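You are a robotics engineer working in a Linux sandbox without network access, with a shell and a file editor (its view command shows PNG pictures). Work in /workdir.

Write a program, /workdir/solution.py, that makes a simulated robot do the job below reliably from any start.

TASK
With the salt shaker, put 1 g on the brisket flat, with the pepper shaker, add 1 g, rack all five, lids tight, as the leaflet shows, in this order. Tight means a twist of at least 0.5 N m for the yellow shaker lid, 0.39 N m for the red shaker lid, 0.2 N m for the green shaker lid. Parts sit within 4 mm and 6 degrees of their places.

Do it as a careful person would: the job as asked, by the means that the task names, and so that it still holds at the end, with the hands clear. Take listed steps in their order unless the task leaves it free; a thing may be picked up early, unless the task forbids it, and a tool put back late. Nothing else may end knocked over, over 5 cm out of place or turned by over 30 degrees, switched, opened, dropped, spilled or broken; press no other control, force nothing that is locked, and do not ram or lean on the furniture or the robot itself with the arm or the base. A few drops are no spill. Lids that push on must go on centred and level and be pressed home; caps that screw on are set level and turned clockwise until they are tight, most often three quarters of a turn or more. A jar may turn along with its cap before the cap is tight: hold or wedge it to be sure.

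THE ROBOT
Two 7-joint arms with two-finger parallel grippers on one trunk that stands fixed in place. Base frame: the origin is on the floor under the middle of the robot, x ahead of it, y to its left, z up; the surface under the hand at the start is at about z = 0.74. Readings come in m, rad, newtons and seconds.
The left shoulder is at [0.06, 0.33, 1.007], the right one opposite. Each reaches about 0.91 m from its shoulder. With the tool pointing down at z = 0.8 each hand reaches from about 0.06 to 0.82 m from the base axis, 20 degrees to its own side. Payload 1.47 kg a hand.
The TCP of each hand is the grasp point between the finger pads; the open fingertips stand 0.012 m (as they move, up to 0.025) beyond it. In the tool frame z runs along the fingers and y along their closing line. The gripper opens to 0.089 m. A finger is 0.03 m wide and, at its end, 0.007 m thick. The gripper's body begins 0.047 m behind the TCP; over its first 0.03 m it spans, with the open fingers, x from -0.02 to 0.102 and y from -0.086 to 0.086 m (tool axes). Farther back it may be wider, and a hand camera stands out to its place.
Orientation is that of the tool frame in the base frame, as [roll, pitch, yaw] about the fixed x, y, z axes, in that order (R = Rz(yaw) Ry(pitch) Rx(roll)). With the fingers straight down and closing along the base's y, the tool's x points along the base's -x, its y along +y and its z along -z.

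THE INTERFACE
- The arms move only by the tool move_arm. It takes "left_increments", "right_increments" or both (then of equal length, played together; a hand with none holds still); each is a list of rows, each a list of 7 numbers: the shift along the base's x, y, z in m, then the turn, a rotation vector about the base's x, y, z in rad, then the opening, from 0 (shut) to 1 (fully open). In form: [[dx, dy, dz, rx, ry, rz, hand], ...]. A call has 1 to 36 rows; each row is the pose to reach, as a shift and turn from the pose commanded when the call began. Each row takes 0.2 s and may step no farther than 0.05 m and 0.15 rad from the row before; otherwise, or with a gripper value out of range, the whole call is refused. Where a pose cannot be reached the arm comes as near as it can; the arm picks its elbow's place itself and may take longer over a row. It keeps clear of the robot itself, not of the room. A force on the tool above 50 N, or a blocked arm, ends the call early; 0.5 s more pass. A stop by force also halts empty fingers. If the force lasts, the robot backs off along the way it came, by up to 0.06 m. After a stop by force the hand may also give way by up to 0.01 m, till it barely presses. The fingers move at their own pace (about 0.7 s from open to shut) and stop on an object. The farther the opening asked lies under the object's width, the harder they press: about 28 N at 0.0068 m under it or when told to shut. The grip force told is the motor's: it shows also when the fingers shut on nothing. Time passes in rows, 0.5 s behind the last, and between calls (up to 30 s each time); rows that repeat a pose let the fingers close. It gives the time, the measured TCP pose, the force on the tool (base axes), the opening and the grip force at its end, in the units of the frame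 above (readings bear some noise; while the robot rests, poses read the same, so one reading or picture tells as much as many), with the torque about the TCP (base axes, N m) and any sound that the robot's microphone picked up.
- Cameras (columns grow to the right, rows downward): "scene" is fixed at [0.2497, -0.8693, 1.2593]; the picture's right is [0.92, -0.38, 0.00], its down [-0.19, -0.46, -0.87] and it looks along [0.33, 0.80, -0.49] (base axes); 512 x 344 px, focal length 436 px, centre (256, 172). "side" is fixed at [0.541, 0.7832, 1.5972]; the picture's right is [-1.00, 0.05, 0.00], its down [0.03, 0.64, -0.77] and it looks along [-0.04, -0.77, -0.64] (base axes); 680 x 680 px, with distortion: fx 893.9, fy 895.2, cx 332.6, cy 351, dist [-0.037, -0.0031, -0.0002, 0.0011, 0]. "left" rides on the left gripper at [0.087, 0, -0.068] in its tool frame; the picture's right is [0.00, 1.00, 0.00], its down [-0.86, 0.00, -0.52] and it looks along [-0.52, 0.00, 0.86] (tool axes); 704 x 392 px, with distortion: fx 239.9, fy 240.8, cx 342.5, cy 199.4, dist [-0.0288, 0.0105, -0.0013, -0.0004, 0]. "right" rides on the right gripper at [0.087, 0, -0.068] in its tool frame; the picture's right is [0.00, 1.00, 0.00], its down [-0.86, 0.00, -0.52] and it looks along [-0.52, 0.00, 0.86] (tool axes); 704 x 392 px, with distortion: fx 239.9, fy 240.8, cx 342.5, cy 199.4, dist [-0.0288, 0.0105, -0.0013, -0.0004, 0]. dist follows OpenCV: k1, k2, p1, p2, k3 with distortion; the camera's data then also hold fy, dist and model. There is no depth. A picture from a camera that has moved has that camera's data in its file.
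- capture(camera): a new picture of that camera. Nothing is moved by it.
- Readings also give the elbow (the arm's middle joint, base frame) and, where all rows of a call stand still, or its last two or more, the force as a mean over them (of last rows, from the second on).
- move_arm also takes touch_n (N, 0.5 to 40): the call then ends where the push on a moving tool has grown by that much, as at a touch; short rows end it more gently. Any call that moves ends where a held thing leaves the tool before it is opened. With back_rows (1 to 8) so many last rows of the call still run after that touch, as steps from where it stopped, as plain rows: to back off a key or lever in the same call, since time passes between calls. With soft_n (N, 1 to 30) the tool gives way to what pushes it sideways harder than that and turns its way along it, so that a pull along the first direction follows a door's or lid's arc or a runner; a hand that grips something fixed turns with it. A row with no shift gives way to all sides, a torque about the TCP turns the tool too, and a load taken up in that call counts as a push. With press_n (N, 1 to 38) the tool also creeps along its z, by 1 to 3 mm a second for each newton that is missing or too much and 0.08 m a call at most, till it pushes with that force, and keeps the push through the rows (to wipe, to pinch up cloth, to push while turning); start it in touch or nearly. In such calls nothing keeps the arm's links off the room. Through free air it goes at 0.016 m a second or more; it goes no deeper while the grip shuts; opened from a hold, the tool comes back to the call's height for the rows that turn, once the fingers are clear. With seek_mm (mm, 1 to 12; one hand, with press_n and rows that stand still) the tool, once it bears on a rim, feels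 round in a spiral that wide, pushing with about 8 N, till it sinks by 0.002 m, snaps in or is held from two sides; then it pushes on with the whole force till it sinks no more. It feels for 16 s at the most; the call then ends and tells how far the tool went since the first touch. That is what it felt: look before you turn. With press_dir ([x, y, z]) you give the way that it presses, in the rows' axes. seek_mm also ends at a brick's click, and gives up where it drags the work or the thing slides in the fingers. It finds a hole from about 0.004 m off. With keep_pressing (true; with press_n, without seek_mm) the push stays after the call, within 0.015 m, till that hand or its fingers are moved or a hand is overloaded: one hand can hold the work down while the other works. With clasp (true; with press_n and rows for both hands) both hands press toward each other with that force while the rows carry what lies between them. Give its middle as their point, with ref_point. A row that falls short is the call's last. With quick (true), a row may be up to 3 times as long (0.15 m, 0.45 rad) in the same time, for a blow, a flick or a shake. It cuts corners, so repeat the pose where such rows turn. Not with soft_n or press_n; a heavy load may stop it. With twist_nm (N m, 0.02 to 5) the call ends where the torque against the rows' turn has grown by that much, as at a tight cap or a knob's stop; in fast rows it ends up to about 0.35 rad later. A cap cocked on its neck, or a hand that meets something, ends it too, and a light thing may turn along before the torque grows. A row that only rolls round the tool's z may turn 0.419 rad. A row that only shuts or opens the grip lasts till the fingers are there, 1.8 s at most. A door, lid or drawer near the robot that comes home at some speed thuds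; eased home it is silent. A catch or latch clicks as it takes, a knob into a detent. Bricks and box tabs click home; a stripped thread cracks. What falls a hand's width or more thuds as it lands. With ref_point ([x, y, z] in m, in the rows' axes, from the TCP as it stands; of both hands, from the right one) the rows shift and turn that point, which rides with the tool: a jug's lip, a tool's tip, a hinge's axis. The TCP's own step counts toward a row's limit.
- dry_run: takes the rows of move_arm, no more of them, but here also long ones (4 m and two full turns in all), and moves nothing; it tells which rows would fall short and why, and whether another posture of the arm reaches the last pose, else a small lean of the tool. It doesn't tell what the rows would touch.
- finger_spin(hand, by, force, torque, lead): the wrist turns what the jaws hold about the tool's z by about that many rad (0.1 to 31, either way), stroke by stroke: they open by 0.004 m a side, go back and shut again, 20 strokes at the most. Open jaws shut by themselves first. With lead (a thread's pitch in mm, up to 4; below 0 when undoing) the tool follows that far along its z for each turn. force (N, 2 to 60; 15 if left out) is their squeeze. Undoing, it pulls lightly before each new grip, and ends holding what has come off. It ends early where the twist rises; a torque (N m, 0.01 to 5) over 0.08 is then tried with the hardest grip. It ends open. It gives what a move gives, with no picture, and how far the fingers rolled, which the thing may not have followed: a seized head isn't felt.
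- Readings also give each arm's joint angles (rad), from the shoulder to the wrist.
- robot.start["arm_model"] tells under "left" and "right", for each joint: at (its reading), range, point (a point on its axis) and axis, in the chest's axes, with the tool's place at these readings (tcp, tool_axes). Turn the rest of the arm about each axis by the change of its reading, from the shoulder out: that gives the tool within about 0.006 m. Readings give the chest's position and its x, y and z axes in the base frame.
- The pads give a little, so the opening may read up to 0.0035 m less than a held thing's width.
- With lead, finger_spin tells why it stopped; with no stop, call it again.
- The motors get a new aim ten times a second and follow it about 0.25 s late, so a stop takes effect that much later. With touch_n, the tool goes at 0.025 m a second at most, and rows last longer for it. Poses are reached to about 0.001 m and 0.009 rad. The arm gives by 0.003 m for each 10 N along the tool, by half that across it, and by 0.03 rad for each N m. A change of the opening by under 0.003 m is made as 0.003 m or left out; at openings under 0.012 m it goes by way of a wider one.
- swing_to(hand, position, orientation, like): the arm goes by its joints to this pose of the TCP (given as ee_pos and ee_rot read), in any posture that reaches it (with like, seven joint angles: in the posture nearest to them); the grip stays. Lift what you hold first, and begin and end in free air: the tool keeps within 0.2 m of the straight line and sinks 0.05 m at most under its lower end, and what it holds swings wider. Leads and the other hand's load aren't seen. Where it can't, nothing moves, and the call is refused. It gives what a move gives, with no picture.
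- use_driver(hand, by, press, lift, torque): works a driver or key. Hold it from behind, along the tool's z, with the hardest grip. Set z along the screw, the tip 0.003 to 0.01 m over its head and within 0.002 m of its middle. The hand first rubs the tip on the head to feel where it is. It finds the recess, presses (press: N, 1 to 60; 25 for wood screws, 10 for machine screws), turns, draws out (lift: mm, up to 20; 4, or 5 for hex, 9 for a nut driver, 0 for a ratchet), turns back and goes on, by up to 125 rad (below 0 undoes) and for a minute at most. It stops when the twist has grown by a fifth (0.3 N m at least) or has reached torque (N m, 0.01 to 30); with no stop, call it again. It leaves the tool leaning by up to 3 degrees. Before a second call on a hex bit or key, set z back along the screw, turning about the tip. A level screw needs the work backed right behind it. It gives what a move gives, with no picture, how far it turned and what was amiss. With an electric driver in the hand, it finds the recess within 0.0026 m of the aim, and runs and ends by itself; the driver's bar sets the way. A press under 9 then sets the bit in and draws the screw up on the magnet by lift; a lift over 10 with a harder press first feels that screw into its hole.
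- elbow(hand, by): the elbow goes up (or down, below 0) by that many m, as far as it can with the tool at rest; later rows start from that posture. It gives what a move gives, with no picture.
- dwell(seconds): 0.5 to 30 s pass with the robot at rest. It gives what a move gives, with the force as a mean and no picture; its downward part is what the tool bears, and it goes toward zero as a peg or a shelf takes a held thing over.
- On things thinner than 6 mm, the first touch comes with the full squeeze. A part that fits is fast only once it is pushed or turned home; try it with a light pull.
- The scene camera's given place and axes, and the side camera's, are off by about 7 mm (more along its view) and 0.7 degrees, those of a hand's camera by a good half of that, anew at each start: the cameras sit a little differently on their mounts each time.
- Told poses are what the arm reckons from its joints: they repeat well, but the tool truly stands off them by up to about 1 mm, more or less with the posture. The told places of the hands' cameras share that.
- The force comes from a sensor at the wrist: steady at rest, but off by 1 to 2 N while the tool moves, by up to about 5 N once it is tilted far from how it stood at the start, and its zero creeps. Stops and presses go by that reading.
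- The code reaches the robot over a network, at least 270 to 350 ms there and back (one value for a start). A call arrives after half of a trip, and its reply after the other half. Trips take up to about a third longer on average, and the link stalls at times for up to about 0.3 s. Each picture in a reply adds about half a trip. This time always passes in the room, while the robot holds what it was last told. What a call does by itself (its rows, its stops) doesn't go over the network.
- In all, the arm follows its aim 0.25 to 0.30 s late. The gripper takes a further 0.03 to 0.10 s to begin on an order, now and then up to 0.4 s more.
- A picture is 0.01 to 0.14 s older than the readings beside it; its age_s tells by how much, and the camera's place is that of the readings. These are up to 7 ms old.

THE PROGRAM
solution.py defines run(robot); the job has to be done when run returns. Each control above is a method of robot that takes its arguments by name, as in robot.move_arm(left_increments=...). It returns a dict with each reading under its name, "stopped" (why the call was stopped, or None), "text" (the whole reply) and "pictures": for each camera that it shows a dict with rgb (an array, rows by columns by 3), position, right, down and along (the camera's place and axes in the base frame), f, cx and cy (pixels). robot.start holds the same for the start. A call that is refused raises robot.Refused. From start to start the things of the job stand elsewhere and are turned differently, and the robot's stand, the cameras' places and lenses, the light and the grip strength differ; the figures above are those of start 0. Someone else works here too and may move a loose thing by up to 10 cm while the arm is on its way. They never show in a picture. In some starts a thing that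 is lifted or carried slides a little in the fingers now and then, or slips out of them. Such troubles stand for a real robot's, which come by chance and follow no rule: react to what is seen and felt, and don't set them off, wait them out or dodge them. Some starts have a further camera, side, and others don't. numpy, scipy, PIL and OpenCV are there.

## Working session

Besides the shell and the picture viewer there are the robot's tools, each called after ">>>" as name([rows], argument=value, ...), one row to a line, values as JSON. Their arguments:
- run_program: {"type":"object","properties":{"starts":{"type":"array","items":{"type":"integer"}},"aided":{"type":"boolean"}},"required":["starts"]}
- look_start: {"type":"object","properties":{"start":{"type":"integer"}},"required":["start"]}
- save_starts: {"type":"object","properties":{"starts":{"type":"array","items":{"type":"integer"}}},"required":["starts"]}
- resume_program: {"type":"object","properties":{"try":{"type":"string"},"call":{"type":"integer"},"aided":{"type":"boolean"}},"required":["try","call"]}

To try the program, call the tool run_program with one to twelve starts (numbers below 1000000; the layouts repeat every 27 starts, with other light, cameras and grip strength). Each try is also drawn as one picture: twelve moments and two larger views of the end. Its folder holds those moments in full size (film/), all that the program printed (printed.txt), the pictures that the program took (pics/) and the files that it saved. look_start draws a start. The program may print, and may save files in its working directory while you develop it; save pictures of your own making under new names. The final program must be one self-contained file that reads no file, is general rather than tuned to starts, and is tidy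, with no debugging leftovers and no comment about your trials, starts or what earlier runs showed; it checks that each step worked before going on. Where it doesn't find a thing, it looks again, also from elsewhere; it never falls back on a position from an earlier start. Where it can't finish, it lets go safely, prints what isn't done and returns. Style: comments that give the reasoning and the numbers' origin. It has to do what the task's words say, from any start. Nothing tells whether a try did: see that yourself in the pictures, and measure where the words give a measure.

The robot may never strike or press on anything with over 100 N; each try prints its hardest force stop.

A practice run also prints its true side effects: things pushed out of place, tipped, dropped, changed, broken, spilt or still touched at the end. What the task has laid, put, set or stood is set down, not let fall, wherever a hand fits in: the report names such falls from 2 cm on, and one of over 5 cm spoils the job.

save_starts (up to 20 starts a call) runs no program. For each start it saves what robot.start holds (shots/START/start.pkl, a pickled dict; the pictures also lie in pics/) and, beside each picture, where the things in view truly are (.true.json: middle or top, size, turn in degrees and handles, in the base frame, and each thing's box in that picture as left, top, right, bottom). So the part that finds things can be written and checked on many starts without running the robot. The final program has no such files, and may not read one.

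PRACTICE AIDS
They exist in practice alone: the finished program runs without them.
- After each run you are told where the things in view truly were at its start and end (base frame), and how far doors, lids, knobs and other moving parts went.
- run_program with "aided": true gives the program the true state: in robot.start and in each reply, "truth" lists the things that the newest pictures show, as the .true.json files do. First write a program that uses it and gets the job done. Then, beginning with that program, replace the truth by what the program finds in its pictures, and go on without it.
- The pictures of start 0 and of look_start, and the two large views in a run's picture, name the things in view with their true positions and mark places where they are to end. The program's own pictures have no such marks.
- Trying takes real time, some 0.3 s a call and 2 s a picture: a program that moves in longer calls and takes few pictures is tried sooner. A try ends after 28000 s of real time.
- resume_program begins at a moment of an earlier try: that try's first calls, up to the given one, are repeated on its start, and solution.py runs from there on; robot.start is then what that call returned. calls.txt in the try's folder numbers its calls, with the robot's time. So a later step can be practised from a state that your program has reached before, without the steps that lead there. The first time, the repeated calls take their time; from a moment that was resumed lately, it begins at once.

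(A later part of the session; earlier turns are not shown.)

```bash
cd /workdir; awk '/^> season black/,0' runs/023_start47/log.txt | grep -v "side_hold" | grep -E "dry|Hold|^!|swin|^>" | cut -c1-260 | head -24; echo; awk '/^> screw_lid green/,/^< insert/' runs/023_start41/log.txt | awk '/^> insert/,0' | cut -c1-150 | sed 's/   */ /g; s/stopped in row.*/STOP/' | head -50
```

```text
> season black t144
> take pepper shaker _ t144
> reach_for pepper shaker _ t144
< transfer Hold(right lean 0 az 16 ret 0.0 cost 0.00) cpu 1.5
  66 swin r n0 t156.7 p[539.6,-191.5,964.9] F[-0.7,0.0,0.1] M[-0.01,-0.1,0.0] w63.6    q[0.32,0.1,-0.04,1.92,0.0,1.12,0.0]
< reach_for Hold(right lean 0 az 16 ret 0.0 cost 0.00) cpu 1.8
> set_down right _ t168
< placing (Hold(right lean -0 az 12 ret 0.0 cost 0.00),_) cpu 0.2
> take pepper shaker _ t180
> reach_for pepper shaker _ t180
  82 swin r n0 t183.9 p[546.4,-220.1,965.2] F[-1.0,0.8,-0.1] M[-0.08,-0.02,0.06] w64.4    q[0.52,0.66,0.01,1.28,-0.63,1.94,2.42]
< reach_for Hold(right lean 55 az -108 ret 0.0 cost 1.40) cpu 0.9
  91 dry_run right right hand would fall short: row 13 (row 13: joint 2, 7 at its end (1 is at the shoulder); short by 0.005 m and 0.995 rad; another posture of the arm reaches the last pose)
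  92 dry_run right right hand would fall short: row 13 (row 13: joint 2, 7 at its end (1 is at the shoulder); short by 0.006 m and 1.222 rad; another posture of the arm reaches the last pose)
! season: the brisket is out of reach
> clear_hands t196
> set_down right _ t196
< placing (Hold(right lean 55 az -108 ret 0.0 cost 1.40),_) cpu 0.6
> survey t209
  101 swin r n0 t213.8 p[359.9,-550.1,1060.2] F[-0.4,0.3,-0.1] M[-0.05,-0.05,0.01] w64.4    q[-0.6,-0.36,-0.03,2.14,-0.01,1.37,-0.12]
  104 swin l n0 t218.2 p[500.2,300.1,1019.7] F[0.2,0.2,-0.6] M[-0.02,-0.02,-0.03] w88.8    q[0.07,-0.48,0.01,2.55,-0.08,0.53,0.14]
  108 swin l n0 t223.8 p[679.5,200.6,1000.4] F[0.1,0.0,0.1] M[0.01,0.02,0.0] w88.8    q[0.14,0.19,0.07,1.92,-0.06,0.48,0.08]
  111 swin l n0 t227.7 p[519.3,49.1,1000.5] F[0.3,0.0,0.2] M[-0.01,0.05,-0.02] w88.8    q[0.54,-0.11,0.01,2.29,-0.04,0.42,0.06]
  114 swin l n0 t232.3 p[599.8,120.2,989.2] F[0.1,0.4,-0.3] M[-0.06,0.01,0.0] w88.8    q[0.36,0.36,0.01,1.5,-0.0,1.28,-1.55]

> insert left t360
> line_up left t360
< placing (Hold(left lean 25 az -40 ret 0.07 cost 0.21),_) cpu 0.1
 176 move l n11 t364.5 p[480.9,-26.8,964.1] F[0.1,-0.1,0.2] M[0.03,0.02,0.01] w47.6 
 177 capture left #40
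 look re.l[-1,-1,0] ye.l[-1,-0,0] bl.l[-1,0,1] wh.l[-0,-0,1] bl.r[-1,-0,0] wh.r[-1,0,0] gr.s[-0,-1,-0] re.s[-1,-1,-0] bl.s[-1,1,0] wh.s[-1,-1,0] | l
 178 move l n5 t367.0 p[481.3,-27.8,901.2] F[0.2,0.0,0.2] M[0.03,0.04,0.0] w47.6 
 179 capture left #41
 look re.l[-1,-1,0] bl.l[-1,0,1] wh.l[-0,0,1] bl.r[-1,-0,0] gr.s[-0,-1,-0] wh.s[-1,-1,0] | load gr.l[-1,-1,-0]tilt1 dgrasp[-0.5,0.1,-0.2] cpu 0.2
< line_up Hold(left lean 25 az -40 ret 0.07 cost 0.21) cpu 0.6
 180 move l n5 t369.5 p[535.5,-73.2,888.7] F[0.0,-0.1,0.1] M[0.03,0.0,0.01] w47.6 
 181 move l n2 t370.8 p[534.1,-72.4,885.6] F[0.1,-0.1,0.2] M[0.04,0.02,0.0] w47.6 
 182 move l n9 t372.3 p[535.3,-73.9,882.0] F[0.0,-0.2,0.3] M[0.05,0.0,0.01] w47.6 {'touch_n': 3} STOP
 183 move l n2 t373.6 p[535.1,-73.7,882.0] F[-0.6,-0.2,5.1] M[0.11,0.06,0.02] w47.6 
 184 dwel l n0 t374.9 p[535.2,-73.7,882.0] F[-0.5,-0.2,5.1] M[0.1,0.07,0.02] w47.6 
 185 move l n2 t376.1 p[534.9,-73.0,886.2] F[0.1,-0.3,0.2] M[0.06,0.01,0.01] w47.6 
 186 move l n2 t377.3 p[534.5,-72.4,885.9] F[0.1,-0.2,0.2] M[0.05,0.02,0.01] w47.6 
 187 move l n9 t379.1 p[534.5,-71.7,881.7] F[-0.1,0.0,0.8] M[0.02,0.02,0.0] w47.6 {'touch_n': 3} STOP
 188 move l n2 t380.3 p[534.2,-71.8,877.5] F[0.0,-0.3,0.2] M[0.04,0.01,0.02] w47.6 
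 189 dwel l n0 t381.6 p[534.2,-71.8,877.6] F[0.1,-0.4,0.1] M[0.05,0.02,0.01] w47.6 
 190 move l n2 t382.9 p[534.1,-71.6,881.7] F[0.1,-0.2,0.2] M[0.04,0.02,0.0] w47.6 
 191 move l n2 t384.1 p[535.5,-72.9,885.8] F[-0.3,-0.3,0.1] M[0.06,-0.03,0.02] w47.6 
 192 move l n9 t385.8 p[534.6,-71.7,881.4] F[-0.1,0.0,0.3] M[0.02,0.01,0.0] w47.6 {'touch_n': 3} STOP
 193 move l n2 t387.0 p[534.7,-71.6,877.5] F[-0.2,-0.3,0.3] M[0.06,0.0,0.03] w47.6 
 194 dwel l n0 t388.3 p[534.8,-71.6,877.8] F[-0.2,-0.1,0.4] M[0.04,-0.01,0.02] w47.6 
 195 move l n2 t389.6 p[535.0,-71.6,882.1] F[0.0,-0.3,0.1] M[0.05,0.01,0.01] w47.6 
 196 move l n2 t390.8 p[534.0,-72.3,886.0] F[0.0,-0.2,0.1] M[0.05,0.01,0.01] w47.6 
 197 move l n9 t392.4 p[535.3,-72.4,881.5] F[-0.2,-0.2,0.2] M[0.06,-0.01,0.01] w47.6 {'touch_n': 3} STOP
 198 move l n2 t393.6 p[535.4,-72.1,877.9] F[0.0,-0.3,0.2] M[0.07,0.02,0.02] w47.6 
 199 dwel l n0 t394.9 p[535.3,-72.2,877.8] F[0.0,-0.3,0.2] M[0.06,0.01,0.02] w47.6 
 200 move l n2 t396.1 p[535.1,-72.3,881.9] F[0.0,-0.2,0.0] M[0.04,0.01,0.01] w47.6 
 201 move l n2 t397.4 p[533.6,-71.6,885.6] F[0.0,-0.2,0.1] M[0.05,0.0,0.01] w47.6 
 202 move l n9 t399.1 p[534.1,-71.6,881.7] F[-0.2,0.0,0.9] M[0.02,0.01,0.01] w47.6 {'touch_n': 3} STOP
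 203 move l n2 t400.4 p[534.3,-71.6,877.2] F[0.0,-0.4,0.1] M[0.05,0.01,0.02] w47.6 
 204 dwel l n0 t401.6 p[534.4,-71.7,877.6] F[0.0,-0.3,0.2] M[0.05,0.0,0.02] w47.6 
 205 move l n2 t402.9 p[534.4,-71.6,881.1] F[0.0,-0.2,0.2] M[0.03,0.0,0.01] w47.6 
 206 move l n2 t404.1 p[533.8,-70.6,886.2] F[-0.1,-0.2,0.1] M[0.05,-0.01,0.01] w47.6 
 207 move l n9 t405.8 p[533.7,-71.1,881.9] F[-0.2,-0.2,0.9] M[0.04,0.0,0.02] w47.6 {'touch_n': 3} STOP
 208 move l n2 t407.1 p[533.6,-71.8,881.7] F[-0.5,-0.3,4.9] M[-0.04,0.06,0.0] w47.6 
 209 dwel l n0 t408.4 p[533.7,-71.8,881.6] F[-0.6,-0.2,4.9] M[-0.04,0.03,0.01] w47.6 
 210 move l n2 t409.6 p[533.3,-71.1,885.4] F[0.0,-0.3,0.0] M[0.05,-0.01,0.01] w47.6 
 211 move l n2 t410.8 p[532.6,-71.7,885.6] F[0.0,-0.3,-0.1] M[0.05,0.01,0.01] w47.6 
 212 move l n9 t412.5 p[533.3,-72.1,881.4] F[-0.1,-0.1,0.7] M[0.06,0.0,0.01] w47.6 {'touch_n': 3} STOP
 213 move l n2 t413.8 p[534.4,-73.3,881.1] F[-0.1,0.1,4.8] M[0.03,-0.1,0.02] w47.6 
 214 dwel l n0 t415.1 p[534.4,-73.2,881.1] F[-0.1,0.2,4.7] M[0.01,-0.1,0.01] w47.6 
 215 move l n2 t416.3 p[533.9,-73.0,885.2] F[-0.1,-0.2,0.1] M[0.04,-0.01,0.01] w47.6 
 216 move l n2 t417.5 p[533.7,-72.1,885.5] F[-0.1,-0.2,0.1] M[0.04,0.0,0.01] w47.6 
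 217 move l n9 t419.8 p[534.1,-71.9,872.2] F[-0.1,0.0,0.6] M[0.07,0.03,0.01] w47.6 {'touch_n': 3} STOP
< insert Hold(left lean 25 az -40 ret 0.07 cost 0.21) cpu 0.8
```

```bash
cd /workdir && wc -l src/*.py && cat src/p0_head.py src/p1_vision.py
```

```text
  190 src/p0_head.py
  332 src/p1_vision.py
  270 src/p2_scene.py
  170 src/p3_arm.py
  245 src/p4_plan.py
  532 src/p5_job.py
 1739 total
"""Season the brisket with salt and pepper, then rack and cap the five shakers.

The leaflet's order is kept: three jars into the rings of their colours, their
lids screwed on, two tins into their rings, their lids pressed on.  Everything
is found with the hand cameras.  Lengths are in m and in the base frame unless
said otherwise; a pose is a pair (TCP position, matrix of the tool's axes).
"""
from dataclasses import dataclass, replace
from functools import lru_cache, partial
from itertools import combinations, product

import cv2
import numpy as np
from scipy import ndimage
from scipy.optimize import least_squares, linear_sum_assignment
from scipy.signal import fftconvolve
from scipy.spatial.transform import Rotation

HANDS = ("left", "right")
UP = np.array([0.0, 0.0, 1.0])
LEVEL = np.array([1.0, 1.0, 0.0])
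DEG = np.pi / 180
BENCH = 0.74

# Things go by their colour.  The sizes below are measured on the things themselves.
JARS = ("green", "red", "yellow")
TINS = ("black", "white")
COLOURS = JARS + TINS
SPICE = {"green": "thyme", "red": "paprika", "yellow": "garlic", "black": "pepper", "white": "salt"}
MEAT_TOP = BENCH + 0.04
CADDY_FLOOR = BENCH + 0.012
CADDY_HALF = np.array([0.112, 0.075])
RING_TOP = BENCH + 0.034
RING_WALL = 0.004
RING_PLACES = {"yellow": (-0.074, 0.036), "red": (0.0, 0.036), "green": (0.074, 0.036),
               "white": (-0.040, -0.036), "black": (0.040, -0.036)}
# Height, radius of the body, radius of the top face: (for a jar, for a tin).
SIZES = {"shaker": ((0.100, 0.023, 0.0214), (0.095, 0.026, 0.0242)),
         "lid": ((0.017, 0.024, 0.0238), (0.017, 0.027, 0.0268)),
         "ring": ((0.022, 0.028, 0.028), (0.022, 0.031, 0.031))}
# How far a lid that is home stands above its shaker's sieve.
LID_CROWN = 0.0035


@dataclass(eq=False)
class Thing:
    """A shaker, a lid or one of the caddy's rings: an upright cylinder, known by the middle of its top."""
    kind: str
    colour: str
    top: np.ndarray = None
    stood: np.ndarray = None  # its top when it was last picked up
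    placed: bool = False  # a shaker in its ring, a lid on its shaker
    held: bool = False

    def __post_init__(self):
        self.height, self.radius, self.face_radius = SIZES[self.kind][self.colour in TINS]
        self.name = f"{SPICE[self.colour] if self.kind == 'shaker' else self.colour} {self.kind}"


class Trouble(Exception):
    """A step did not work; the message says what was seen or felt."""


def turn(rotvec):
    return Rotation.from_rotvec(rotvec).as_matrix()


def rotvec_of(matrix):
    return Rotation.from_matrix(matrix).as_rotvec()


def length(v):
    return np.linalg.norm(v, axis=-1)


def unit(v):
    return v / np.maximum(length(v)[..., None], 1e-12)


def heading(azimuth):
    return np.array([np.cos(azimuth), np.sin(azimuth), 0.0])


def azimuth_of(v):
    return np.arctan2(v[..., 1], v[..., 0])


def wrap(angle):
    return (angle + np.pi) % (2 * np.pi) - np.pi


def at_height(point, z):
    return np.array([point[0], point[1], z])


def posed(points, pose):
    """Points of the tool frame in the base frame."""
    return pose[0] + points @ pose[1].T


def spokes(count, axis=UP):
    """Unit vectors evenly spread round an axis."""
    first = unit(np.cross([0.0, 1.0, 0.0] if abs(axis[1]) < 0.9 else UP, axis))
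    angles = np.arange(count)[:, None] * 2 * np.pi / count
    return np.cos(angles) * first + np.sin(angles) * np.cross(axis, first)


def cylinder_points(top, radius, height, axis=UP):
    return np.concatenate([top - depth * axis + radius * spokes(12, axis)
                           for depth in np.linspace(0, height, 2 + int(height / 0.02))])


def box_points(low, high, step):
    """Points on the faces of a box."""
    axes = [np.linspace(a, b, int(np.ceil((b - a) / step)) + 1) for a, b in zip(low, high)]
    grid = np.stack(np.meshgrid(*axes, indexing="ij"), -1).reshape(-1, 3)
    return grid[(np.isclose(grid, low) | np.isclose(grid, high)).any(1)]


def ring_top(caddy, colour):
    """Middle of a ring's mouth for a caddy at (x, y, yaw)."""
    along, across = RING_PLACES[colour]
    return at_height(caddy, RING_TOP) + along * heading(caddy[2]) + across * heading(caddy[2] + np.pi / 2)


# ---------------------------------------------------------------- the hand's shape

FULL_OPEN = 0.0888
PAD_HALF = 0.015
# Palm, body, camera and the bracket opposite, as (low corner, high corner) in the tool frame.
BODY_BOXES = [((-0.020, -0.055, -0.077), (0.065, 0.055, -0.047)),
              ((-0.038, -0.055, -0.150), (0.038, 0.055, -0.070)),
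              ((0.065, -0.030, -0.090), (0.105, 0.030, -0.047)),
              ((-0.062, -0.025, -0.120), (-0.030, 0.025, -0.080))]


def fingertip(width):
    """How far the tips stand beyond the TCP: they swing on 55 mm links (12 mm open, 25 mm shut)."""
    return np.sqrt(0.055 ** 2 - (width / 2 - 0.009) ** 2) - 0.030


def finger_boxes(width):
    """Boxes round the finger on the +y side, from its tip up to its links."""
    tip, face = fingertip(width), width / 2
    return [((-PAD_HALF, face, tip - 0.020), (PAD_HALF, face + 0.008, tip)),
            ((-PAD_HALF, face, tip - 0.036), (PAD_HALF, face + 0.013, tip - 0.020)),
            ((-PAD_HALF, face, tip - 0.048), (PAD_HALF, face + 0.024, tip - 0.036)),
            ((-PAD_HALF, face, tip - 0.060), (PAD_HALF, face + 0.034, tip - 0.048)),
            ((-PAD_HALF, 0.030, -0.100), (PAD_HALF, face + 0.042, tip - 0.060))]


@lru_cache(maxsize=None)
def hand_points(width):
    """Points all over the hand and the wrist, in the tool frame."""
    fingers = [box_points(low, high, 0.012) * (1, side, 1)
               for (low, high), side in product(finger_boxes(width), (1, -1))]
    body = [box_points(low, high, 0.018) for low, high in BODY_BOXES]
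    return np.concatenate(fingers + body + [cylinder_points(-0.15 * UP, 0.05, 0.15)])


def tool_axes(azimuth, lean):
    """The tool pointing down and leaned towards an azimuth, with its camera on that side."""
    c, s, lc, ls = np.cos(azimuth), np.sin(azimuth), np.cos(lean), np.sin(lean)
    return np.array([[lc * c, s, ls * c], [lc * s, -c, ls * s], [ls, 0.0, -lc]])


def up_in_tool(lean):
    return np.array([np.sin(lean), 0.0, -np.cos(lean)])


def shifted(pose, shift):
    return pose[0] + shift, pose[1]


def spun(pose, point, rotvec):
    """A pose turned about a point."""
    return point + turn(rotvec) @ (pose[0] - point), turn(rotvec) @ pose[1]


def between(start, end, step, twist):
    """Poses on the straight way from `start` (left out) to `end`, at most a step and a twist apart."""
    shift, rotvec = end[0] - start[0], rotvec_of(end[1] @ start[1].T)
    shares = np.linspace(0, 1, int(max(length(shift) / step, length(rotvec) / twist)) + 2)[1:, None]
    return list(zip(start[0] + shares * shift, turn(shares * rotvec) @ start[1]))


def along(path, step, twist):
    return [pose for start, end in zip(path, path[1:]) for pose in between(start, end, step, twist)]


# ---------------------------------------------------------------- pictures

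# Each picture is balanced so that the bench takes this colour; that removes the
# camera's cast and exposure.
WOOD = np.array([175.0, 130.0, 82.0])
# Channel mixes that are high on a thing and low on wood and on the caddy.  They are
# linear, so blur does not shift their edges.
MIX = {"red": (1.0, -1.0, 0.0), "green": (-1.0, 1.0, 0.0), "yellow": (0.0, 1.0, -1.0),
       "white": (-0.65, 0.0, 1.0), "black": (-0.7, 0.0, 0.0), "light": (0.3, 0.3, 0.3)}


def shade_of(rgb, light=1.0):
    """Name of each balanced colour: one of COLOURS, or "" for wood and the rest.

    A sheen adds to all channels alike, so hues go by the channels' differences.
    """
    r, g, b = np.moveaxis(np.asarray(rgb, float), -1, 0)
    warm, ochre = r - g, g - b
    grey = (np.abs(warm) < 6 + 0.12 * r) & (ochre < 6 + 0.17 * r)
    return np.select([(warm < -2 - 0.08 * g) & (ochre > 3), (warm > 12 + 0.22 * r) & (ochre < 0.45 * warm),
                      (ochre > 1.6 * warm) & (ochre > 10 + 0.25 * r), grey & (r < 0.75 * light * WOOD[0]), grey],
                     ["green", "red", "yellow", "black", "white"], "")


class View:
    """One picture of a hand camera, with the geometry to go between pixels and space."""

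    def __init__(self, picture, hand, pose, width, mount, usual_gains):
        self.hand = hand
        self.told_place = np.array(picture["position"], float)
        self.told_axes = Rotation.from_matrix(
            np.column_stack([picture[k] for k in ("right", "down", "along")])).as_matrix()
        self.focal = np.array([picture["f"], picture.get("fy", picture["f"])])
        self.middle = np.array([picture["cx"], picture["cy"]])
        self.dist = np.array(picture.get("dist", np.zeros(5)), float)
        self.mount(mount)
        raw = picture["rgb"].astype(np.float32)
        self.clear = np.zeros(raw.shape[:2], np.uint8)
        self.clear[3:-12, 3:-3] = 1  # the palm shows along the lower border
        for (low, high), side in product(finger_boxes(width)[:4], (1, -1)):
            self.hide(self.clear, posed(box_points(low, high, 1.0) * (1, side, 1), pose), 6)
        self.gains = self._wood_gains(raw, usual_gains)
        self.rgb = raw * np.float32(self.gains)

    def mount(self, error):
        """Allow for the camera's seat on its mount: a shift and a turn in its own axes."""
        self.place = self.told_place + self.told_axes @ error[:3]
        self.axes = self.told_axes @ turn(error[3:])
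        self.top_views = {}

    def _wood_gains(self, raw, usual):
        sample = raw[::4, ::4][self.clear[::4, ::4] > 0] + 1.0
        r, g, b = sample.T
        brown = (r > 70) & (r < 250) & (g > 0.58 * r) & (g < 0.92 * r) & (b > 0.42 * g) & (b < 0.80 * g)
        if brown.mean() < 0.12 and usual is not None:
            return usual
        return WOOD / np.median(sample[brown] if brown.any() else sample, axis=0)

    def pixels(self, points):
        local = (points - self.place) @ self.axes
        depth = np.maximum(local[..., 2], 1e-3)
        x, y = local[..., 0] / depth, local[..., 1] / depth
        k1, k2, p1, p2, k3 = self.dist
        r2 = np.minimum(x * x + y * y, 4.0)
        radial = 1 + r2 * (k1 + r2 * (k2 + r2 * k3))
        bent = np.stack([x * radial + 2 * p1 * x * y + p2 * (r2 + 2 * x * x),
                         y * radial + p1 * (r2 + 2 * y * y) + 2 * p2 * x * y], -1)
        return np.clip(bent * self.focal + self.middle, -9999, 9999)

    def hide(self, mask, points, border):
        """Strike a convex body, and a border of so many pixels, from a mask."""
        if np.min((points - self.place) @ self.axes[:, 2]) > 0.005:
            hull = cv2.convexHull(self.pixels(points).astype(np.int32))
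            cv2.fillConvexPoly(mask, hull, 0)
            cv2.polylines(mask, [hull], True, 0, 2 * border)

    def clear_above(self, z, things):
        """Mask of what is hidden neither by the fingers nor by the things' parts above height z."""
        mask = self.clear.copy()
        for thing in things:
            if thing.top[2] > z + 0.005:
                self.hide(mask, cylinder_points(thing.top, thing.radius, min(thing.height, thing.top[2] - z)), 3)
        return mask

    @staticmethod
    def sample(image, pixels):
        """Values of an image at a row or grid of pixels; 0 outside the picture."""
        grid = np.float32(pixels if pixels.ndim == 3 else pixels[None])
        values = cv2.remap(image, grid[..., 0], grid[..., 1], cv2.INTER_LINEAR)
        return values if pixels.ndim == 3 else values[0]

    def top_view(self, z):
        """The picture laid onto the level plane at height z."""
        if z not in self.top_views:
            self.top_views[z] = self.sample(self.rgb, self.pixels(FINE.at(z)))
        return self.top_views[z]

    def colours(self, points, mask):
        """Balanced colours at those of the points that the mask leaves in view."""
        pixels = self.pixels(points)
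        return self.sample(self.rgb, pixels)[self.sample(mask, pixels) > 0]

    def edges(self, points, outward, axis, mixes, reach):
        """Look across an outline, `reach` pixels to both sides, for where its colour ends.

        Gives the edge pixels, the outline's normals, and which points had an edge.
        """
        start = self.pixels(points)
        normal = unit((self.pixels(points + 1e-3 * np.cross(axis, outward)) - start)[:, ::-1] * (1, -1))
        normal *= np.sign(np.sum(normal * (self.pixels(points + 1e-3 * outward) - start), 1))[:, None]
        steps = np.arange(-reach - 2.0, reach + 2.01, 0.25)
        profile = np.sum(self.sample(self.rgb, start[:, None] + steps[:, None] * normal[:, None])
                         * mixes[:, None], -1)
        fall = -4 * ndimage.gaussian_filter1d(profile, 3.0, axis=1, order=1, mode="nearest")[:, 7:-7]
        steps = steps[7:-7]
        best = np.clip(np.argmax(fall * np.exp(-0.25 * (steps / reach) ** 2), 1), 1, len(steps) - 2)
        before, peak, after = (fall[np.arange(len(best)), best + k] for k in (-1, 0, 1))
        bend = np.minimum(before - 2 * peak + after, -1e-6)
        offset = steps[best] + 0.25 * np.clip(0.5 * (before - after) / bend, -2, 2)
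        # 2.5 grey levels a pixel is above the wood's grain and the camera's noise.
        return start + offset[:, None] * normal, normal, (peak > 2.5) & (np.abs(offset) < reach)


def outline_of(view, thing, top, axis):
    """The edges of a thing that show cleanly: offsets from its top, their outward sense, their mixes."""
    outward = spokes(48, axis)
    offsets = thing.face_radius * outward
    mixes = np.tile(MIX["white" if thing.kind == "shaker" else thing.colour], (len(outward), 1))
    towards = view.place - top
    near = outward @ towards > thing.radius
    wall_shows = (length(view.pixels(top + offsets - thing.height * axis) - view.pixels(top + offsets))
                  * np.abs(outward @ unit(towards - axis * (towards @ axis)))) > 2.5
    keep = np.ones(len(outward), bool)
    if thing.kind == "ring":
        # No wall shows outside the rim's far half, nor inside its near half.  The black
        # ring's rim is as grey as the caddy, so there the edges to its darker walls serve.
        inner = ~near if thing.colour == "black" else near
        offsets[inner] -= RING_WALL * outward[inner]
        outward[inner] *= -1
        if thing.colour == "black":
            mixes[:] = MIX["light"]
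    elif thing.kind == "lid" and thing.colour == "black":
        offsets[near] -= thing.height * axis  # top and wall look alike, so take the foot
    elif thing.kind == "lid":
        mixes[near] = MIX["light"]  # the wall is darker than the top
        keep = ~near | wall_shows
    return offsets[keep], outward[keep], mixes[keep]


def fit_top(view, thing, guess, mask, axis=UP, freedom=np.eye(3)[:2], reaches=(5.0, 3.0, 2.0)):
    """Move a thing's outline onto the edges in a picture, along the rows of `freedom`.

    Gives its top, the share of the visible outline that lies on an edge, and the visible share.
    """
    top = np.array(guess, float)
    for reach in reaches:
        offsets, outward, mixes = outline_of(view, thing, top, axis)
        if len(offsets) < 12:
            return top, 0.0, 0.0
        edge, normal, found = view.edges(top + offsets, outward, axis, mixes, reach)
        visible = view.sample(mask, view.pixels(top + offsets)) > 0
        found &= visible
        if found.sum() < 8:
            return top, 0.0, visible.mean()

        def misfit(middle):
            return np.sum((view.pixels(middle + offsets) - edge) * normal, 1)[found]

        # Reweighted least squares in mm: stray edges lose their say as the tolerance narrows.
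        # Blur and shade swell or shrink a whole outline by up to a pixel; that is the last unknown.
        error, step = misfit(top), np.zeros(len(freedom) + 1)
        slope = np.column_stack([misfit(top + 1e-3 * way) - error for way in freedom] + [np.ones(len(error))])
        for tolerance in reach / np.array([1.2, 2.0, 3.0, 4.0]):
            weight = 1 / (1 + ((error + slope @ step) / tolerance) ** 2) ** 2
            step = -np.linalg.solve(slope.T @ (slope * weight[:, None]) + np.diag([0.02] * len(freedom) + [4.0]),
                                    slope.T @ (error * weight))
        top = top + 1e-3 * step[:-1] @ freedom
    # An edge counts within a pixel or 0.6 mm, whichever is more.
    tolerance = max(1.0, 0.0006 * view.focal[0] / length(top - view.place))
    return top, np.sum(np.abs(misfit(top) + np.clip(step[-1], -1, 1)) < tolerance) / visible.sum(), visible.mean()


DISC = np.concatenate([spokes(int(6 + 40 * k)) * k for k in np.linspace(0.1, 0.85, 7)])


def face_fits(view, thing, top, mask):
    """Is there the plain coloured face of a lid, the rim of a ring, or a pale sieve with its holes?"""
    if thing.kind == "ring":
        rim = view.colours(top + (thing.radius - RING_WALL / 2) * spokes(36), mask)
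        floor = view.colours(top + 0.6 * thing.radius * DISC, mask)
        if len(rim) < 12 or len(floor) < 30:
            return False
        return thing.colour == "black" or (
            np.mean(shade_of(rim, 0.6) == thing.colour) > 0.4
            and np.median(rim @ MIX[thing.colour]) > np.percentile(floor @ MIX[thing.colour], 25) + 6)
    colours = view.colours(top + thing.face_radius * DISC, mask)
    around = view.colours(top + 1.5 * thing.radius * spokes(24), mask)
    if len(colours) < 60 or len(around) < 6:
        return False
    bright = colours.mean(1)
    jumps = np.percentile(np.abs(np.diff(bright)), 85)
    if thing.kind == "lid":
        # A sheen changes slowly across a lid; a sieve's holes make sudden dark spots.
        # Black and white are told apart against the bench, which shares the lid's light.
        shades = shade_of(colours, np.percentile(around[:, 0], 75) / WOOD[0])
        wanted = TINS if thing.placed and thing.colour in TINS else thing.colour
        return np.mean(np.isin(shades, wanted)) > 0.8 and jumps < 0.07 * (np.median(bright) + 60)
    # A tin's sieve is bare metal and may mirror the dark hand.
    plate = shade_of(np.median(colours[bright >= np.median(bright)], axis=0))
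    return plate in TINS and jumps > 0.09 * np.median(bright)


class Grid:
    """A level raster over the bench."""

    def __init__(self, step):
        self.low, self.step = np.array([0.24, -0.70]), step
        axes = [np.arange(a, b, step) for a, b in zip(self.low, (1.06, 0.56))]
        self.xy = np.stack(np.meshgrid(*axes, indexing="ij"), -1)

    def at(self, z):
        return np.dstack([self.xy, np.full(self.xy.shape[:2], z)])

    def cells(self, points):
        index = np.rint((points[..., :2] - self.low) / self.step).astype(int)
        index = np.clip(index, 0, np.array(self.xy.shape[:2]) - 1)
        return index[..., 0], index[..., 1]


FINE = Grid(0.0025)


def round_spots(image, radius, count):
    """Places in a top view where a patch of high values ends in a circle of this radius."""
    gx, gy = np.gradient(cv2.GaussianBlur(image, (0, 0), 0.7))
    slope = (gx + 1j * gy) / (np.hypot(gx, gy) + 4.0)  # its direction counts, its steepness hardly
    half = int(radius / FINE.step) + 3
    dx, dy = np.mgrid[-half:half + 1, -half:half + 1]
    band = np.exp(-0.5 * (np.hypot(dx, dy) - radius / FINE.step) ** 2)
    circle = band / band.sum() * np.exp(-1j * np.arctan2(dy, dx))
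    score = fftconvolve(np.complex64(slope), np.complex64(circle), "same").real.copy()
    peaks = np.argwhere((score == cv2.dilate(score, np.ones((9, 9), np.uint8))) & (score > 0.2))
    return FINE.xy[tuple(peaks[np.argsort(-score[tuple(peaks.T)])[:count]].T)]


class Sighting:
    """The middle of a thing's top as a ray of the camera, which can be traced anew for a better mount."""

    def __init__(self, view, top, quality):
        self.hand, self.told_place, self.told_axes = view.hand, view.told_place, view.told_axes
        self.top, self.quality = top, quality
        self.ray = (top - view.place) @ view.axes
        # Half a pixel on the level plane, and the steadiness of the told camera place.
        self.doubt = 0.0001 + 0.5 * (self.ray @ self.ray) / (view.focal[0] * (view.place[2] - top[2]))


def traced(seen, mounts):
    """Where the rays of these sightings meet the heights of their things."""
    error = np.array([mounts[s.hand] for s in seen])
    axes = np.array([s.told_axes for s in seen])
    place = np.array([s.told_place for s in seen]) + np.einsum("nij,nj->ni", axes, error[:, :3])
    ray = np.einsum("nij,njk,nk->ni", axes, turn(error[:, 3:]), np.array([s.ray for s in seen]))
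    return place + ray * ((np.array([s.top[2] for s in seen]) - place[:, 2]) / ray[:, 2])[:, None]


def sighting_at(view, thing, guess, mask, expected=False):
    """The thing within about 4 mm of this place, if both its outline and its face are there.

    Where it is expected, a clean outline will do: the hand's shadow changes the face's colour.
    """
    reach = np.clip(0.004 * view.focal[0] / length(guess - view.place), 5.0, 10.0)
    top, match, visible = fit_top(view, thing, guess, mask, reaches=(reach, 3.0, 2.0))
    if match > 0.68 and visible > 0.55 and (expected and match > 0.8 or face_fits(view, thing, top, mask)):
        return Sighting(view, top, match * visible)
    return None


def search(view, thing, z):
    """Sightings of whatever looks like this thing, with its top at height z, in a whole picture."""
    sieve = thing.kind == "shaker"
    image = view.top_view(z) @ np.float32(MIX["white" if sieve else thing.colour])
    guesses = [at_height(xy, z) for xy in round_spots(image, thing.face_radius, 10 if sieve else 5)]
    seen = [sighting_at(view, thing, guess, view.clear) for guess in guesses
            if thing.kind == "ring" or face_fits(view, thing, guess, view.clear)]
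    return [sighting for sighting in seen if sighting]


def label_votes(view, shaker, mask):
    """How much of each colour a shaker's label shows to this camera, by COLOURS."""
    towards = (view.place - shaker.top) * LEVEL
    if length(towards) < 0.3 * (view.place[2] - shaker.top[2]):
        return np.zeros(len(COLOURS))
    # All labels cover the band from 40 to 60 mm under the top.
    points = np.array([shaker.top + shaker.radius * way - depth * UP for way in spokes(36)
                       if way @ unit(towards) > 0.6 for depth in np.linspace(0.04, 0.06, 5)])
    shades = shade_of(view.colours(points, mask), 0.6)  # walls get less light than the bench
    return np.array([np.sum(shades == colour) for colour in COLOURS]) / len(points)


def bare_bench(view):
    """Mask of the pixels that surely show the bench: smooth, wood-coloured, and part of a large patch."""
    rgb = cv2.GaussianBlur(view.rgb, (0, 0), 0.8)
    r, g, b = np.moveaxis(rgb, -1, 0)
    wood = (r > 60) & (g > 0.64 * r) & (g < 0.86 * r) & (b > 0.48 * g) & (b < 0.82 * g) & (view.clear > 0)
    if not wood.any():
        return np.uint8(wood)
    # Polished steel mirrors the wood's colour, but has sharper edges than its grain.
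    rough = cv2.morphologyEx(np.log(rgb + 20), cv2.MORPH_GRADIENT, np.ones((3, 3), np.uint8)).max(-1)
    wood = np.uint8(wood & (rough < max(0.085, 2.5 * np.median(rough[wood]))))
    labels, _ = ndimage.label(cv2.erode(wood, cv2.getStructuringElement(cv2.MORPH_ELLIPSE, (5, 5))))
    return np.uint8((labels > 0) & (np.bincount(labels.ravel())[labels] > 2500))


def meat_sighting(view, mask):
    """Middle of the brisket's top, if the picture shows all of it."""
    pixels = view.pixels(FINE.at(MEAT_TOP - 0.005))
    r, g, b = np.moveaxis(cv2.GaussianBlur(view.sample(view.rgb, pixels), (0, 0), 1.5), -1, 0)
    shown = np.pad(view.sample(mask, pixels)[1:-1, 1:-1], 1) > 0
    # Meat is redder than the caddy, and has less ochre in it than the bench and the floor.
    meaty = np.uint8(shown & (r - g > 28) & (g - b < 0.35 * (r - g)))
    disc = cv2.getStructuringElement(cv2.MORPH_ELLIPSE, (17, 17))
    meaty = ndimage.binary_fill_holes(cv2.morphologyEx(meaty, cv2.MORPH_CLOSE, np.ones((5, 5), np.uint8)))
    labels, count = ndimage.label(cv2.morphologyEx(np.uint8(meaty), cv2.MORPH_OPEN, disc))
    for blob in (labels == k for k in range(1, count + 1)):
        # The flat is about 0.19 by 0.12 m with round corners.
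        if 0.014 < blob.sum() * FINE.step ** 2 < 0.028:
            border = (cv2.dilate(np.uint8(blob), np.ones((7, 7), np.uint8)) > 0) & ~blob
            if shown[border].mean() > 0.85:
                return at_height(FINE.xy[blob].mean(0), MEAT_TOP)
    return None
```

```bash
cd /workdir && cat src/p2_scene.py
```

```text
# ---------------------------------------------------------------- what stands where

COARSE = Grid(0.005)
LEVEL_STEP = 0.01
LEVELS = BENCH + LEVEL_STEP * np.arange(36)
# The task gives the hand cameras' seats as off by some 4 mm and 0.4 degrees.
MOUNT_SPREAD = np.tile([0.004] * 3 + [0.4 * DEG] * 3, 2)


def score_of(track):
    return sum(sighting.quality for sighting in track)


def middle_of(track):
    return np.average([s.top for s in track], axis=0, weights=[s.doubt ** -2 for s in track])


def tracks_in(seen):
    """Group sightings that agree within 18 mm (uncalibrated cameras), best first.

    False ones, such as the leaflet's drawings, fall elsewhere from each viewpoint and stay alone.
    """
    tracks = []
    while seen:
        tops = np.array([s.top for s in seen])
        close = length(tops[:, None] - tops) < 0.018
        members = close[np.argmax(close @ [s.quality for s in seen])]
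        tracks.append(list({tuple(s.told_place): s for s, member in zip(seen, members) if member}.values()))
        seen = [s for s, member in zip(seen, members) if not member]
    return sorted((track for track in tracks if len(track) > 1), key=score_of, reverse=True)


def caddy_fit(slots, known):
    """The caddy's (x, y, yaw) from things seen at its slots, leaving out those over 6 mm off; or None.

    Its known yaw counts for as much as two rings would, unless it has clearly been turned.
    """
    for count in range(len(slots), 1, -1):
        for chosen in combinations(slots, count):
            # A racked shaker has 2 mm of play, so a bare ring counts for more.
            weights = np.array([1.0 if thing.kind == "ring" else 0.1 for thing in chosen])
            model = np.array([complex(*RING_PLACES[thing.colour]) for thing in chosen])
            seen = np.array([complex(*thing.top[:2]) for thing in chosen])
            model_middle, seen_middle = (np.average(z, weights=weights) for z in (model, seen))
            pointer = np.sum(weights * (seen - seen_middle) * np.conj(model - model_middle))
            if known is not None and abs(wrap(np.angle(pointer) - known[2])) < 3 * DEG:
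                pointer += 2 * 0.04 ** 2 * np.exp(1j * known[2])
            middle = seen_middle - pointer / abs(pointer) * model_middle
            if np.abs(middle + pointer / abs(pointer) * model - seen).max() < 0.006:
                return np.array([middle.real, middle.imag, np.angle(pointer)])
    return None


def solid_gap(beside, above):
    """Distance to a solid that stands on the bench, from the distances to its wall and to its top."""
    return np.hypot(np.maximum(beside, 0), np.maximum(above, 0)) + np.minimum(np.maximum(beside, above), 0)


class Scene:
    """What is known of the bench: the parts, the caddy, the brisket and the room that is left."""

    def __init__(self):
        self.things = {(kind, colour): Thing(kind, colour) for kind in SIZES for colour in COLOURS}
        self.caddy = self.meat = self.room = None
        self.mounts = {hand: np.zeros(6) for hand in HANDS}
        self.tracks, self.open_tracks = [], {}

    def host_of(self, thing):
        return self.things["ring" if thing.kind == "shaker" else "shaker", thing.colour]

    def parts(self):
        return [t for t in self.things.values() if t.kind != "ring" and t.top is not None]

    def exposed(self):
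        """The things on the bench and in the caddy whose tops lie open."""
        covered = [self.host_of(thing) for thing in self.things.values() if thing.placed]
        return [thing for thing in self.things.values() if not thing.held and thing not in covered]

    def seat_of(self, thing):
        """Where a part's top is to end."""
        host = self.host_of(thing).top
        return at_height(host, CADDY_FLOOR + thing.height) if thing.kind == "shaker" else host + LID_CROWN * UP

    @staticmethod
    def height_of(thing):
        return RING_TOP if thing.kind == "ring" else thing.top[2] if thing.placed else BENCH + thing.height

    def calibrate(self):
        """Find the cameras' seats for which the sightings of each thing agree best."""
        tracks = [track for track in self.tracks if len(track) > 1]
        if not tracks:
            return
        seen = [sighting for track in tracks for sighting in track]
        owner = np.repeat(np.arange(len(tracks)), [len(track) for track in tracks])
        weight = np.array([1 / sighting.doubt for sighting in seen])

        def misfit(x):
            xy = traced(seen, dict(zip(HANDS, x.reshape(2, 6))))[:, :2]
            middles = np.array([np.bincount(owner, c * weight ** 2) for c in xy.T]) / np.bincount(owner, weight ** 2)
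            return np.r_[((xy - middles.T[owner]) * weight[:, None]).ravel(), x / MOUNT_SPREAD]

        best = least_squares(misfit, np.concatenate([self.mounts[hand] for hand in HANDS]), loss="soft_l1",
                             x_scale=MOUNT_SPREAD, max_nfev=10).x
        self.mounts = dict(zip(HANDS, best.reshape(2, 6)))
        for sighting, top in zip(seen, traced(seen, self.mounts)):
            sighting.top = top

    def take_in(self, views):
        """Find everything afresh in pictures from all round; returns the names of what was not found."""
        exposed = [thing for thing in self.exposed() if thing.name != "black ring"]
        found, sieves = {}, {}
        for thing in exposed:
            look = (thing.colour in TINS, thing.placed)
            if thing.kind != "shaker" or look not in sieves:
                tracks = tracks_in([s for view in views for s in search(view, thing, self.height_of(thing))])
                if thing.kind == "shaker":
                    sieves[look] = tracks
                elif tracks:
                    found[thing] = tracks[0]
        found.update(self._tell_apart([thing for thing in exposed if thing.kind == "shaker"], sieves, views))
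        self.tracks += found.values()
        self.open_tracks = {}
        self.calibrate()
        for view in views:
            view.mount(self.mounts[view.hand])
        for thing, track in found.items():
            thing.top = middle_of(track)
        missing = [thing.name for thing in exposed if thing not in found and thing.kind != "ring"]
        if not self._place_caddy(list(found)):
            missing.append("caddy")
        if not self.find_meat(views) and self.meat is None:
            missing.append("brisket")
        if not missing:
            self._map_room(views)
        return missing

    @staticmethod
    def _tell_apart(shakers, sieves, views):
        """Share the sieves out among the shakers by their size and the colours of the labels below."""
        bodies = {}
        for track, (tin, placed) in sorted(((track, look) for look in sieves for track in sieves[look]),
                                           key=lambda pair: -score_of(pair[0])):
            body = Thing("shaker", TINS[0] if tin else JARS[0], middle_of(track), placed)
            if all(length((body.top - other.top) * LEVEL) > 0.04 for other in bodies):
                bodies[body] = track
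        worth = np.zeros((len(shakers), len(bodies)))
        for column, (body, track) in enumerate(bodies.items()):
            nearer = [[other for other in bodies if len(bodies[other]) > 2
                       and length(other.top - view.place) < length(body.top - view.place)] for view in views]
            votes = sum(label_votes(view, body, view.clear_above(BENCH, others)) for view, others in zip(views, nearer))
            for row, shaker in enumerate(shakers):
                if (shaker.radius, shaker.placed) == (body.radius, body.placed):
                    worth[row, column] = min(score_of(track), 5) / 5 + 2 * votes[COLOURS.index(shaker.colour)] / (
                        votes.sum() + 0.2)
        tracks = list(bodies.values())
        return {shakers[row]: tracks[column] for row, column in zip(*linear_sum_assignment(worth, maximize=True))
                if worth[row, column] > 0.6}

    def _place_caddy(self, seen):
        """Fit the caddy to what was seen of it; what it holds unseen goes along."""
        caddy = caddy_fit([thing for thing in seen if thing.kind == "ring" or thing.placed], self.caddy)
        if caddy is None:
            return False
        self.caddy = caddy
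        for thing in self.things.values():
            slot = ring_top(caddy, thing.colour)
            if thing.kind == "ring" and (thing not in seen or length(thing.top - slot) > 0.006):
                thing.top = slot
            elif thing.placed and thing not in seen and length((thing.top - slot) * LEVEL) > 0.006:
                thing.top = at_height(slot, thing.top[2])
        return True

    def find_meat(self, views):
        """Take the brisket's place from the view that looks most steeply down on all of it."""
        seen = [(view, meat_sighting(view, view.clear_above(MEAT_TOP, self.parts()))) for view in views]
        seen = [(length((meat - view.place) * LEVEL), meat) for view, meat in seen if meat is not None]
        if seen:
            self.meat = min(seen, key=lambda pair: pair[0])[1]
        return bool(seen)

    def watch(self, view):
        """Bring what one more picture shows up to date; returns the things seen in it."""
        seen = {}
        # Coloured things first: they tell where the caddy has taken the look-alike sieves.
        for sieves in (False, True):
            for thing in self.exposed():
                sighting = self._follow(view, thing) if (thing.kind == "shaker") == sieves else None
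                if sighting:
                    if thing not in self.open_tracks or length(sighting.top - thing.top) > 0.003:
                        self.open_tracks[thing] = []
                        self.tracks.append(self.open_tracks[thing])
                    self.open_tracks[thing].append(sighting)
                    seen[thing], thing.top = sighting, sighting.top
            self._place_caddy(list(seen))
        self.calibrate()
        view.mount(self.mounts[view.hand])
        for thing, sighting in seen.items():
            thing.top = traced([sighting], self.mounts)[0]
            if thing.kind == "lid" and thing.placed:
                self.host_of(thing).top = at_height(thing.top, self.host_of(thing).top[2])
        self._place_caddy(list(seen))
        return list(seen)

    def _follow(self, view, thing):
        """See a thing where it was; if that place is in plain view and empty, look round it."""
        towards = view.place - thing.top
        if length(towards * LEVEL) > 1.7 * towards[2]:
            return None
        mask = view.clear_above(thing.top[2], self.parts())
        visible = np.mean(view.sample(mask, view.pixels(thing.top + thing.radius * spokes(24))))
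        sighting = sighting_at(view, thing, thing.top, mask, expected=True) if visible > 0.55 else None
        if sighting or visible < 0.8 or thing.name == "black ring":
            return sighting
        # A loose thing may be moved by 0.1 m.  Racked sieves look alike, so they only sway.
        reach = 0.02 if thing.kind == "shaker" and thing.placed else 0.13
        others = [t for t in self.parts() if t is not thing and t.kind == thing.kind and not t.held]
        found = [s for s in search(view, thing, thing.top[2]) if length(s.top - thing.top) < reach
                 and all(length((s.top - other.top) * LEVEL) > 0.035 for other in others)]
        return max(found, key=lambda s: s.quality, default=None)

    def beside_caddy(self, points):
        local = (points * LEVEL - at_height(self.caddy, 0)) @ turn(self.caddy[2] * UP)
        return solid_gap(*np.moveaxis(np.abs(local[..., :2]) - CADDY_HALF, -1, 0))

    def _map_room(self, views):
        """Map all else that stands about: space is free where some camera saw bare bench through it."""
        carved = 19  # levels, up to 0.18 m over the bench; the cameras pass too near the higher ones
        floor = COARSE.at(BENCH)
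        free = np.zeros(floor.shape[:2] + (len(LEVELS),), bool)
        shown = np.zeros(floor.shape[:2], bool)
        for view in views:
            wood = bare_bench(view)
            shown |= view.sample(cv2.erode(view.clear_above(BENCH, self.parts()), None, iterations=4),
                                 view.pixels(floor)) > 0
            for k in range(carved):
                free[..., k] |= view.sample(wood, view.pixels(COARSE.at(LEVELS[k]))) > 0
        # Between the robot and x = 0.38 there is only the bench's front edge.
        explained = (floor[..., 0] < 0.38) | (self.beside_caddy(floor) < 0.012)
        for thing in self.parts():
            explained |= length((floor - thing.top) * LEVEL) < thing.radius + 0.010
        footprint = ndimage.binary_opening(shown & ~free[..., 0] & ~explained, np.ones((3, 3)))
        solid = footprint[..., None] & ~free
        solid[..., carved:] = ndimage.binary_opening(solid[..., carved - 1], np.ones((8, 8)))[..., None]
        # No bench shows through the air over the pan, which reaches 0.18 m from the brisket's middle.
        pan = length((floor - self.meat) * LEVEL) < 0.19
        solid[pan] &= LEVELS <= MEAT_TOP + 0.001
        # Nor through that over the wide leaflets at the back, which lean away by 1 for each 1.6 up.
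        leaflet = ndimage.binary_opening(footprint, np.ones((8, 30)))
        leaflet = ndimage.binary_dilation(leaflet, iterations=3) & footprint & ~pan
        front = np.where(leaflet, floor[..., 0], np.inf).min(0)
        leaflet &= front > 0.7
        solid[leaflet] &= LEVELS < (BENCH + 0.025 + 1.7 * (floor[..., 0] - front))[leaflet, None]
        self.room = ndimage.distance_transform_edt(~solid, sampling=(COARSE.step, COARSE.step, LEVEL_STEP))
        # The erosion has widened every thing by some 4 mm.
        self.room = np.float32(np.where(solid, -0.004, self.room + 0.002))

    def clearance(self, points, ignore=()):
        """Least distance from these points to anything that stands on the bench."""
        level = np.clip(np.rint((points[:, 2] - BENCH) / LEVEL_STEP).astype(int), 0, len(LEVELS) - 1)
        low = points[points[:, 2] <= max(BENCH + 0.15, points[:, 2].min())]  # no part is taller than 0.12 m
        middle, spread = (low.max(0) + low.min(0)) / 2, np.ptp(low, axis=0) / 2
        gaps = [self.room[(*COARSE.cells(points), level)].min(),
                solid_gap(self.beside_caddy(low), low[:, 2] - RING_TOP).min()]
        for thing in self.parts():
            if not thing.held and thing not in ignore and np.all(np.abs(thing.top - middle)[:2] < spread[:2] + 0.1):
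                x, y, z = (low - thing.top).T
                gaps.append(solid_gap(np.hypot(x, y) - thing.radius, z).min())
        return min(gaps)
```

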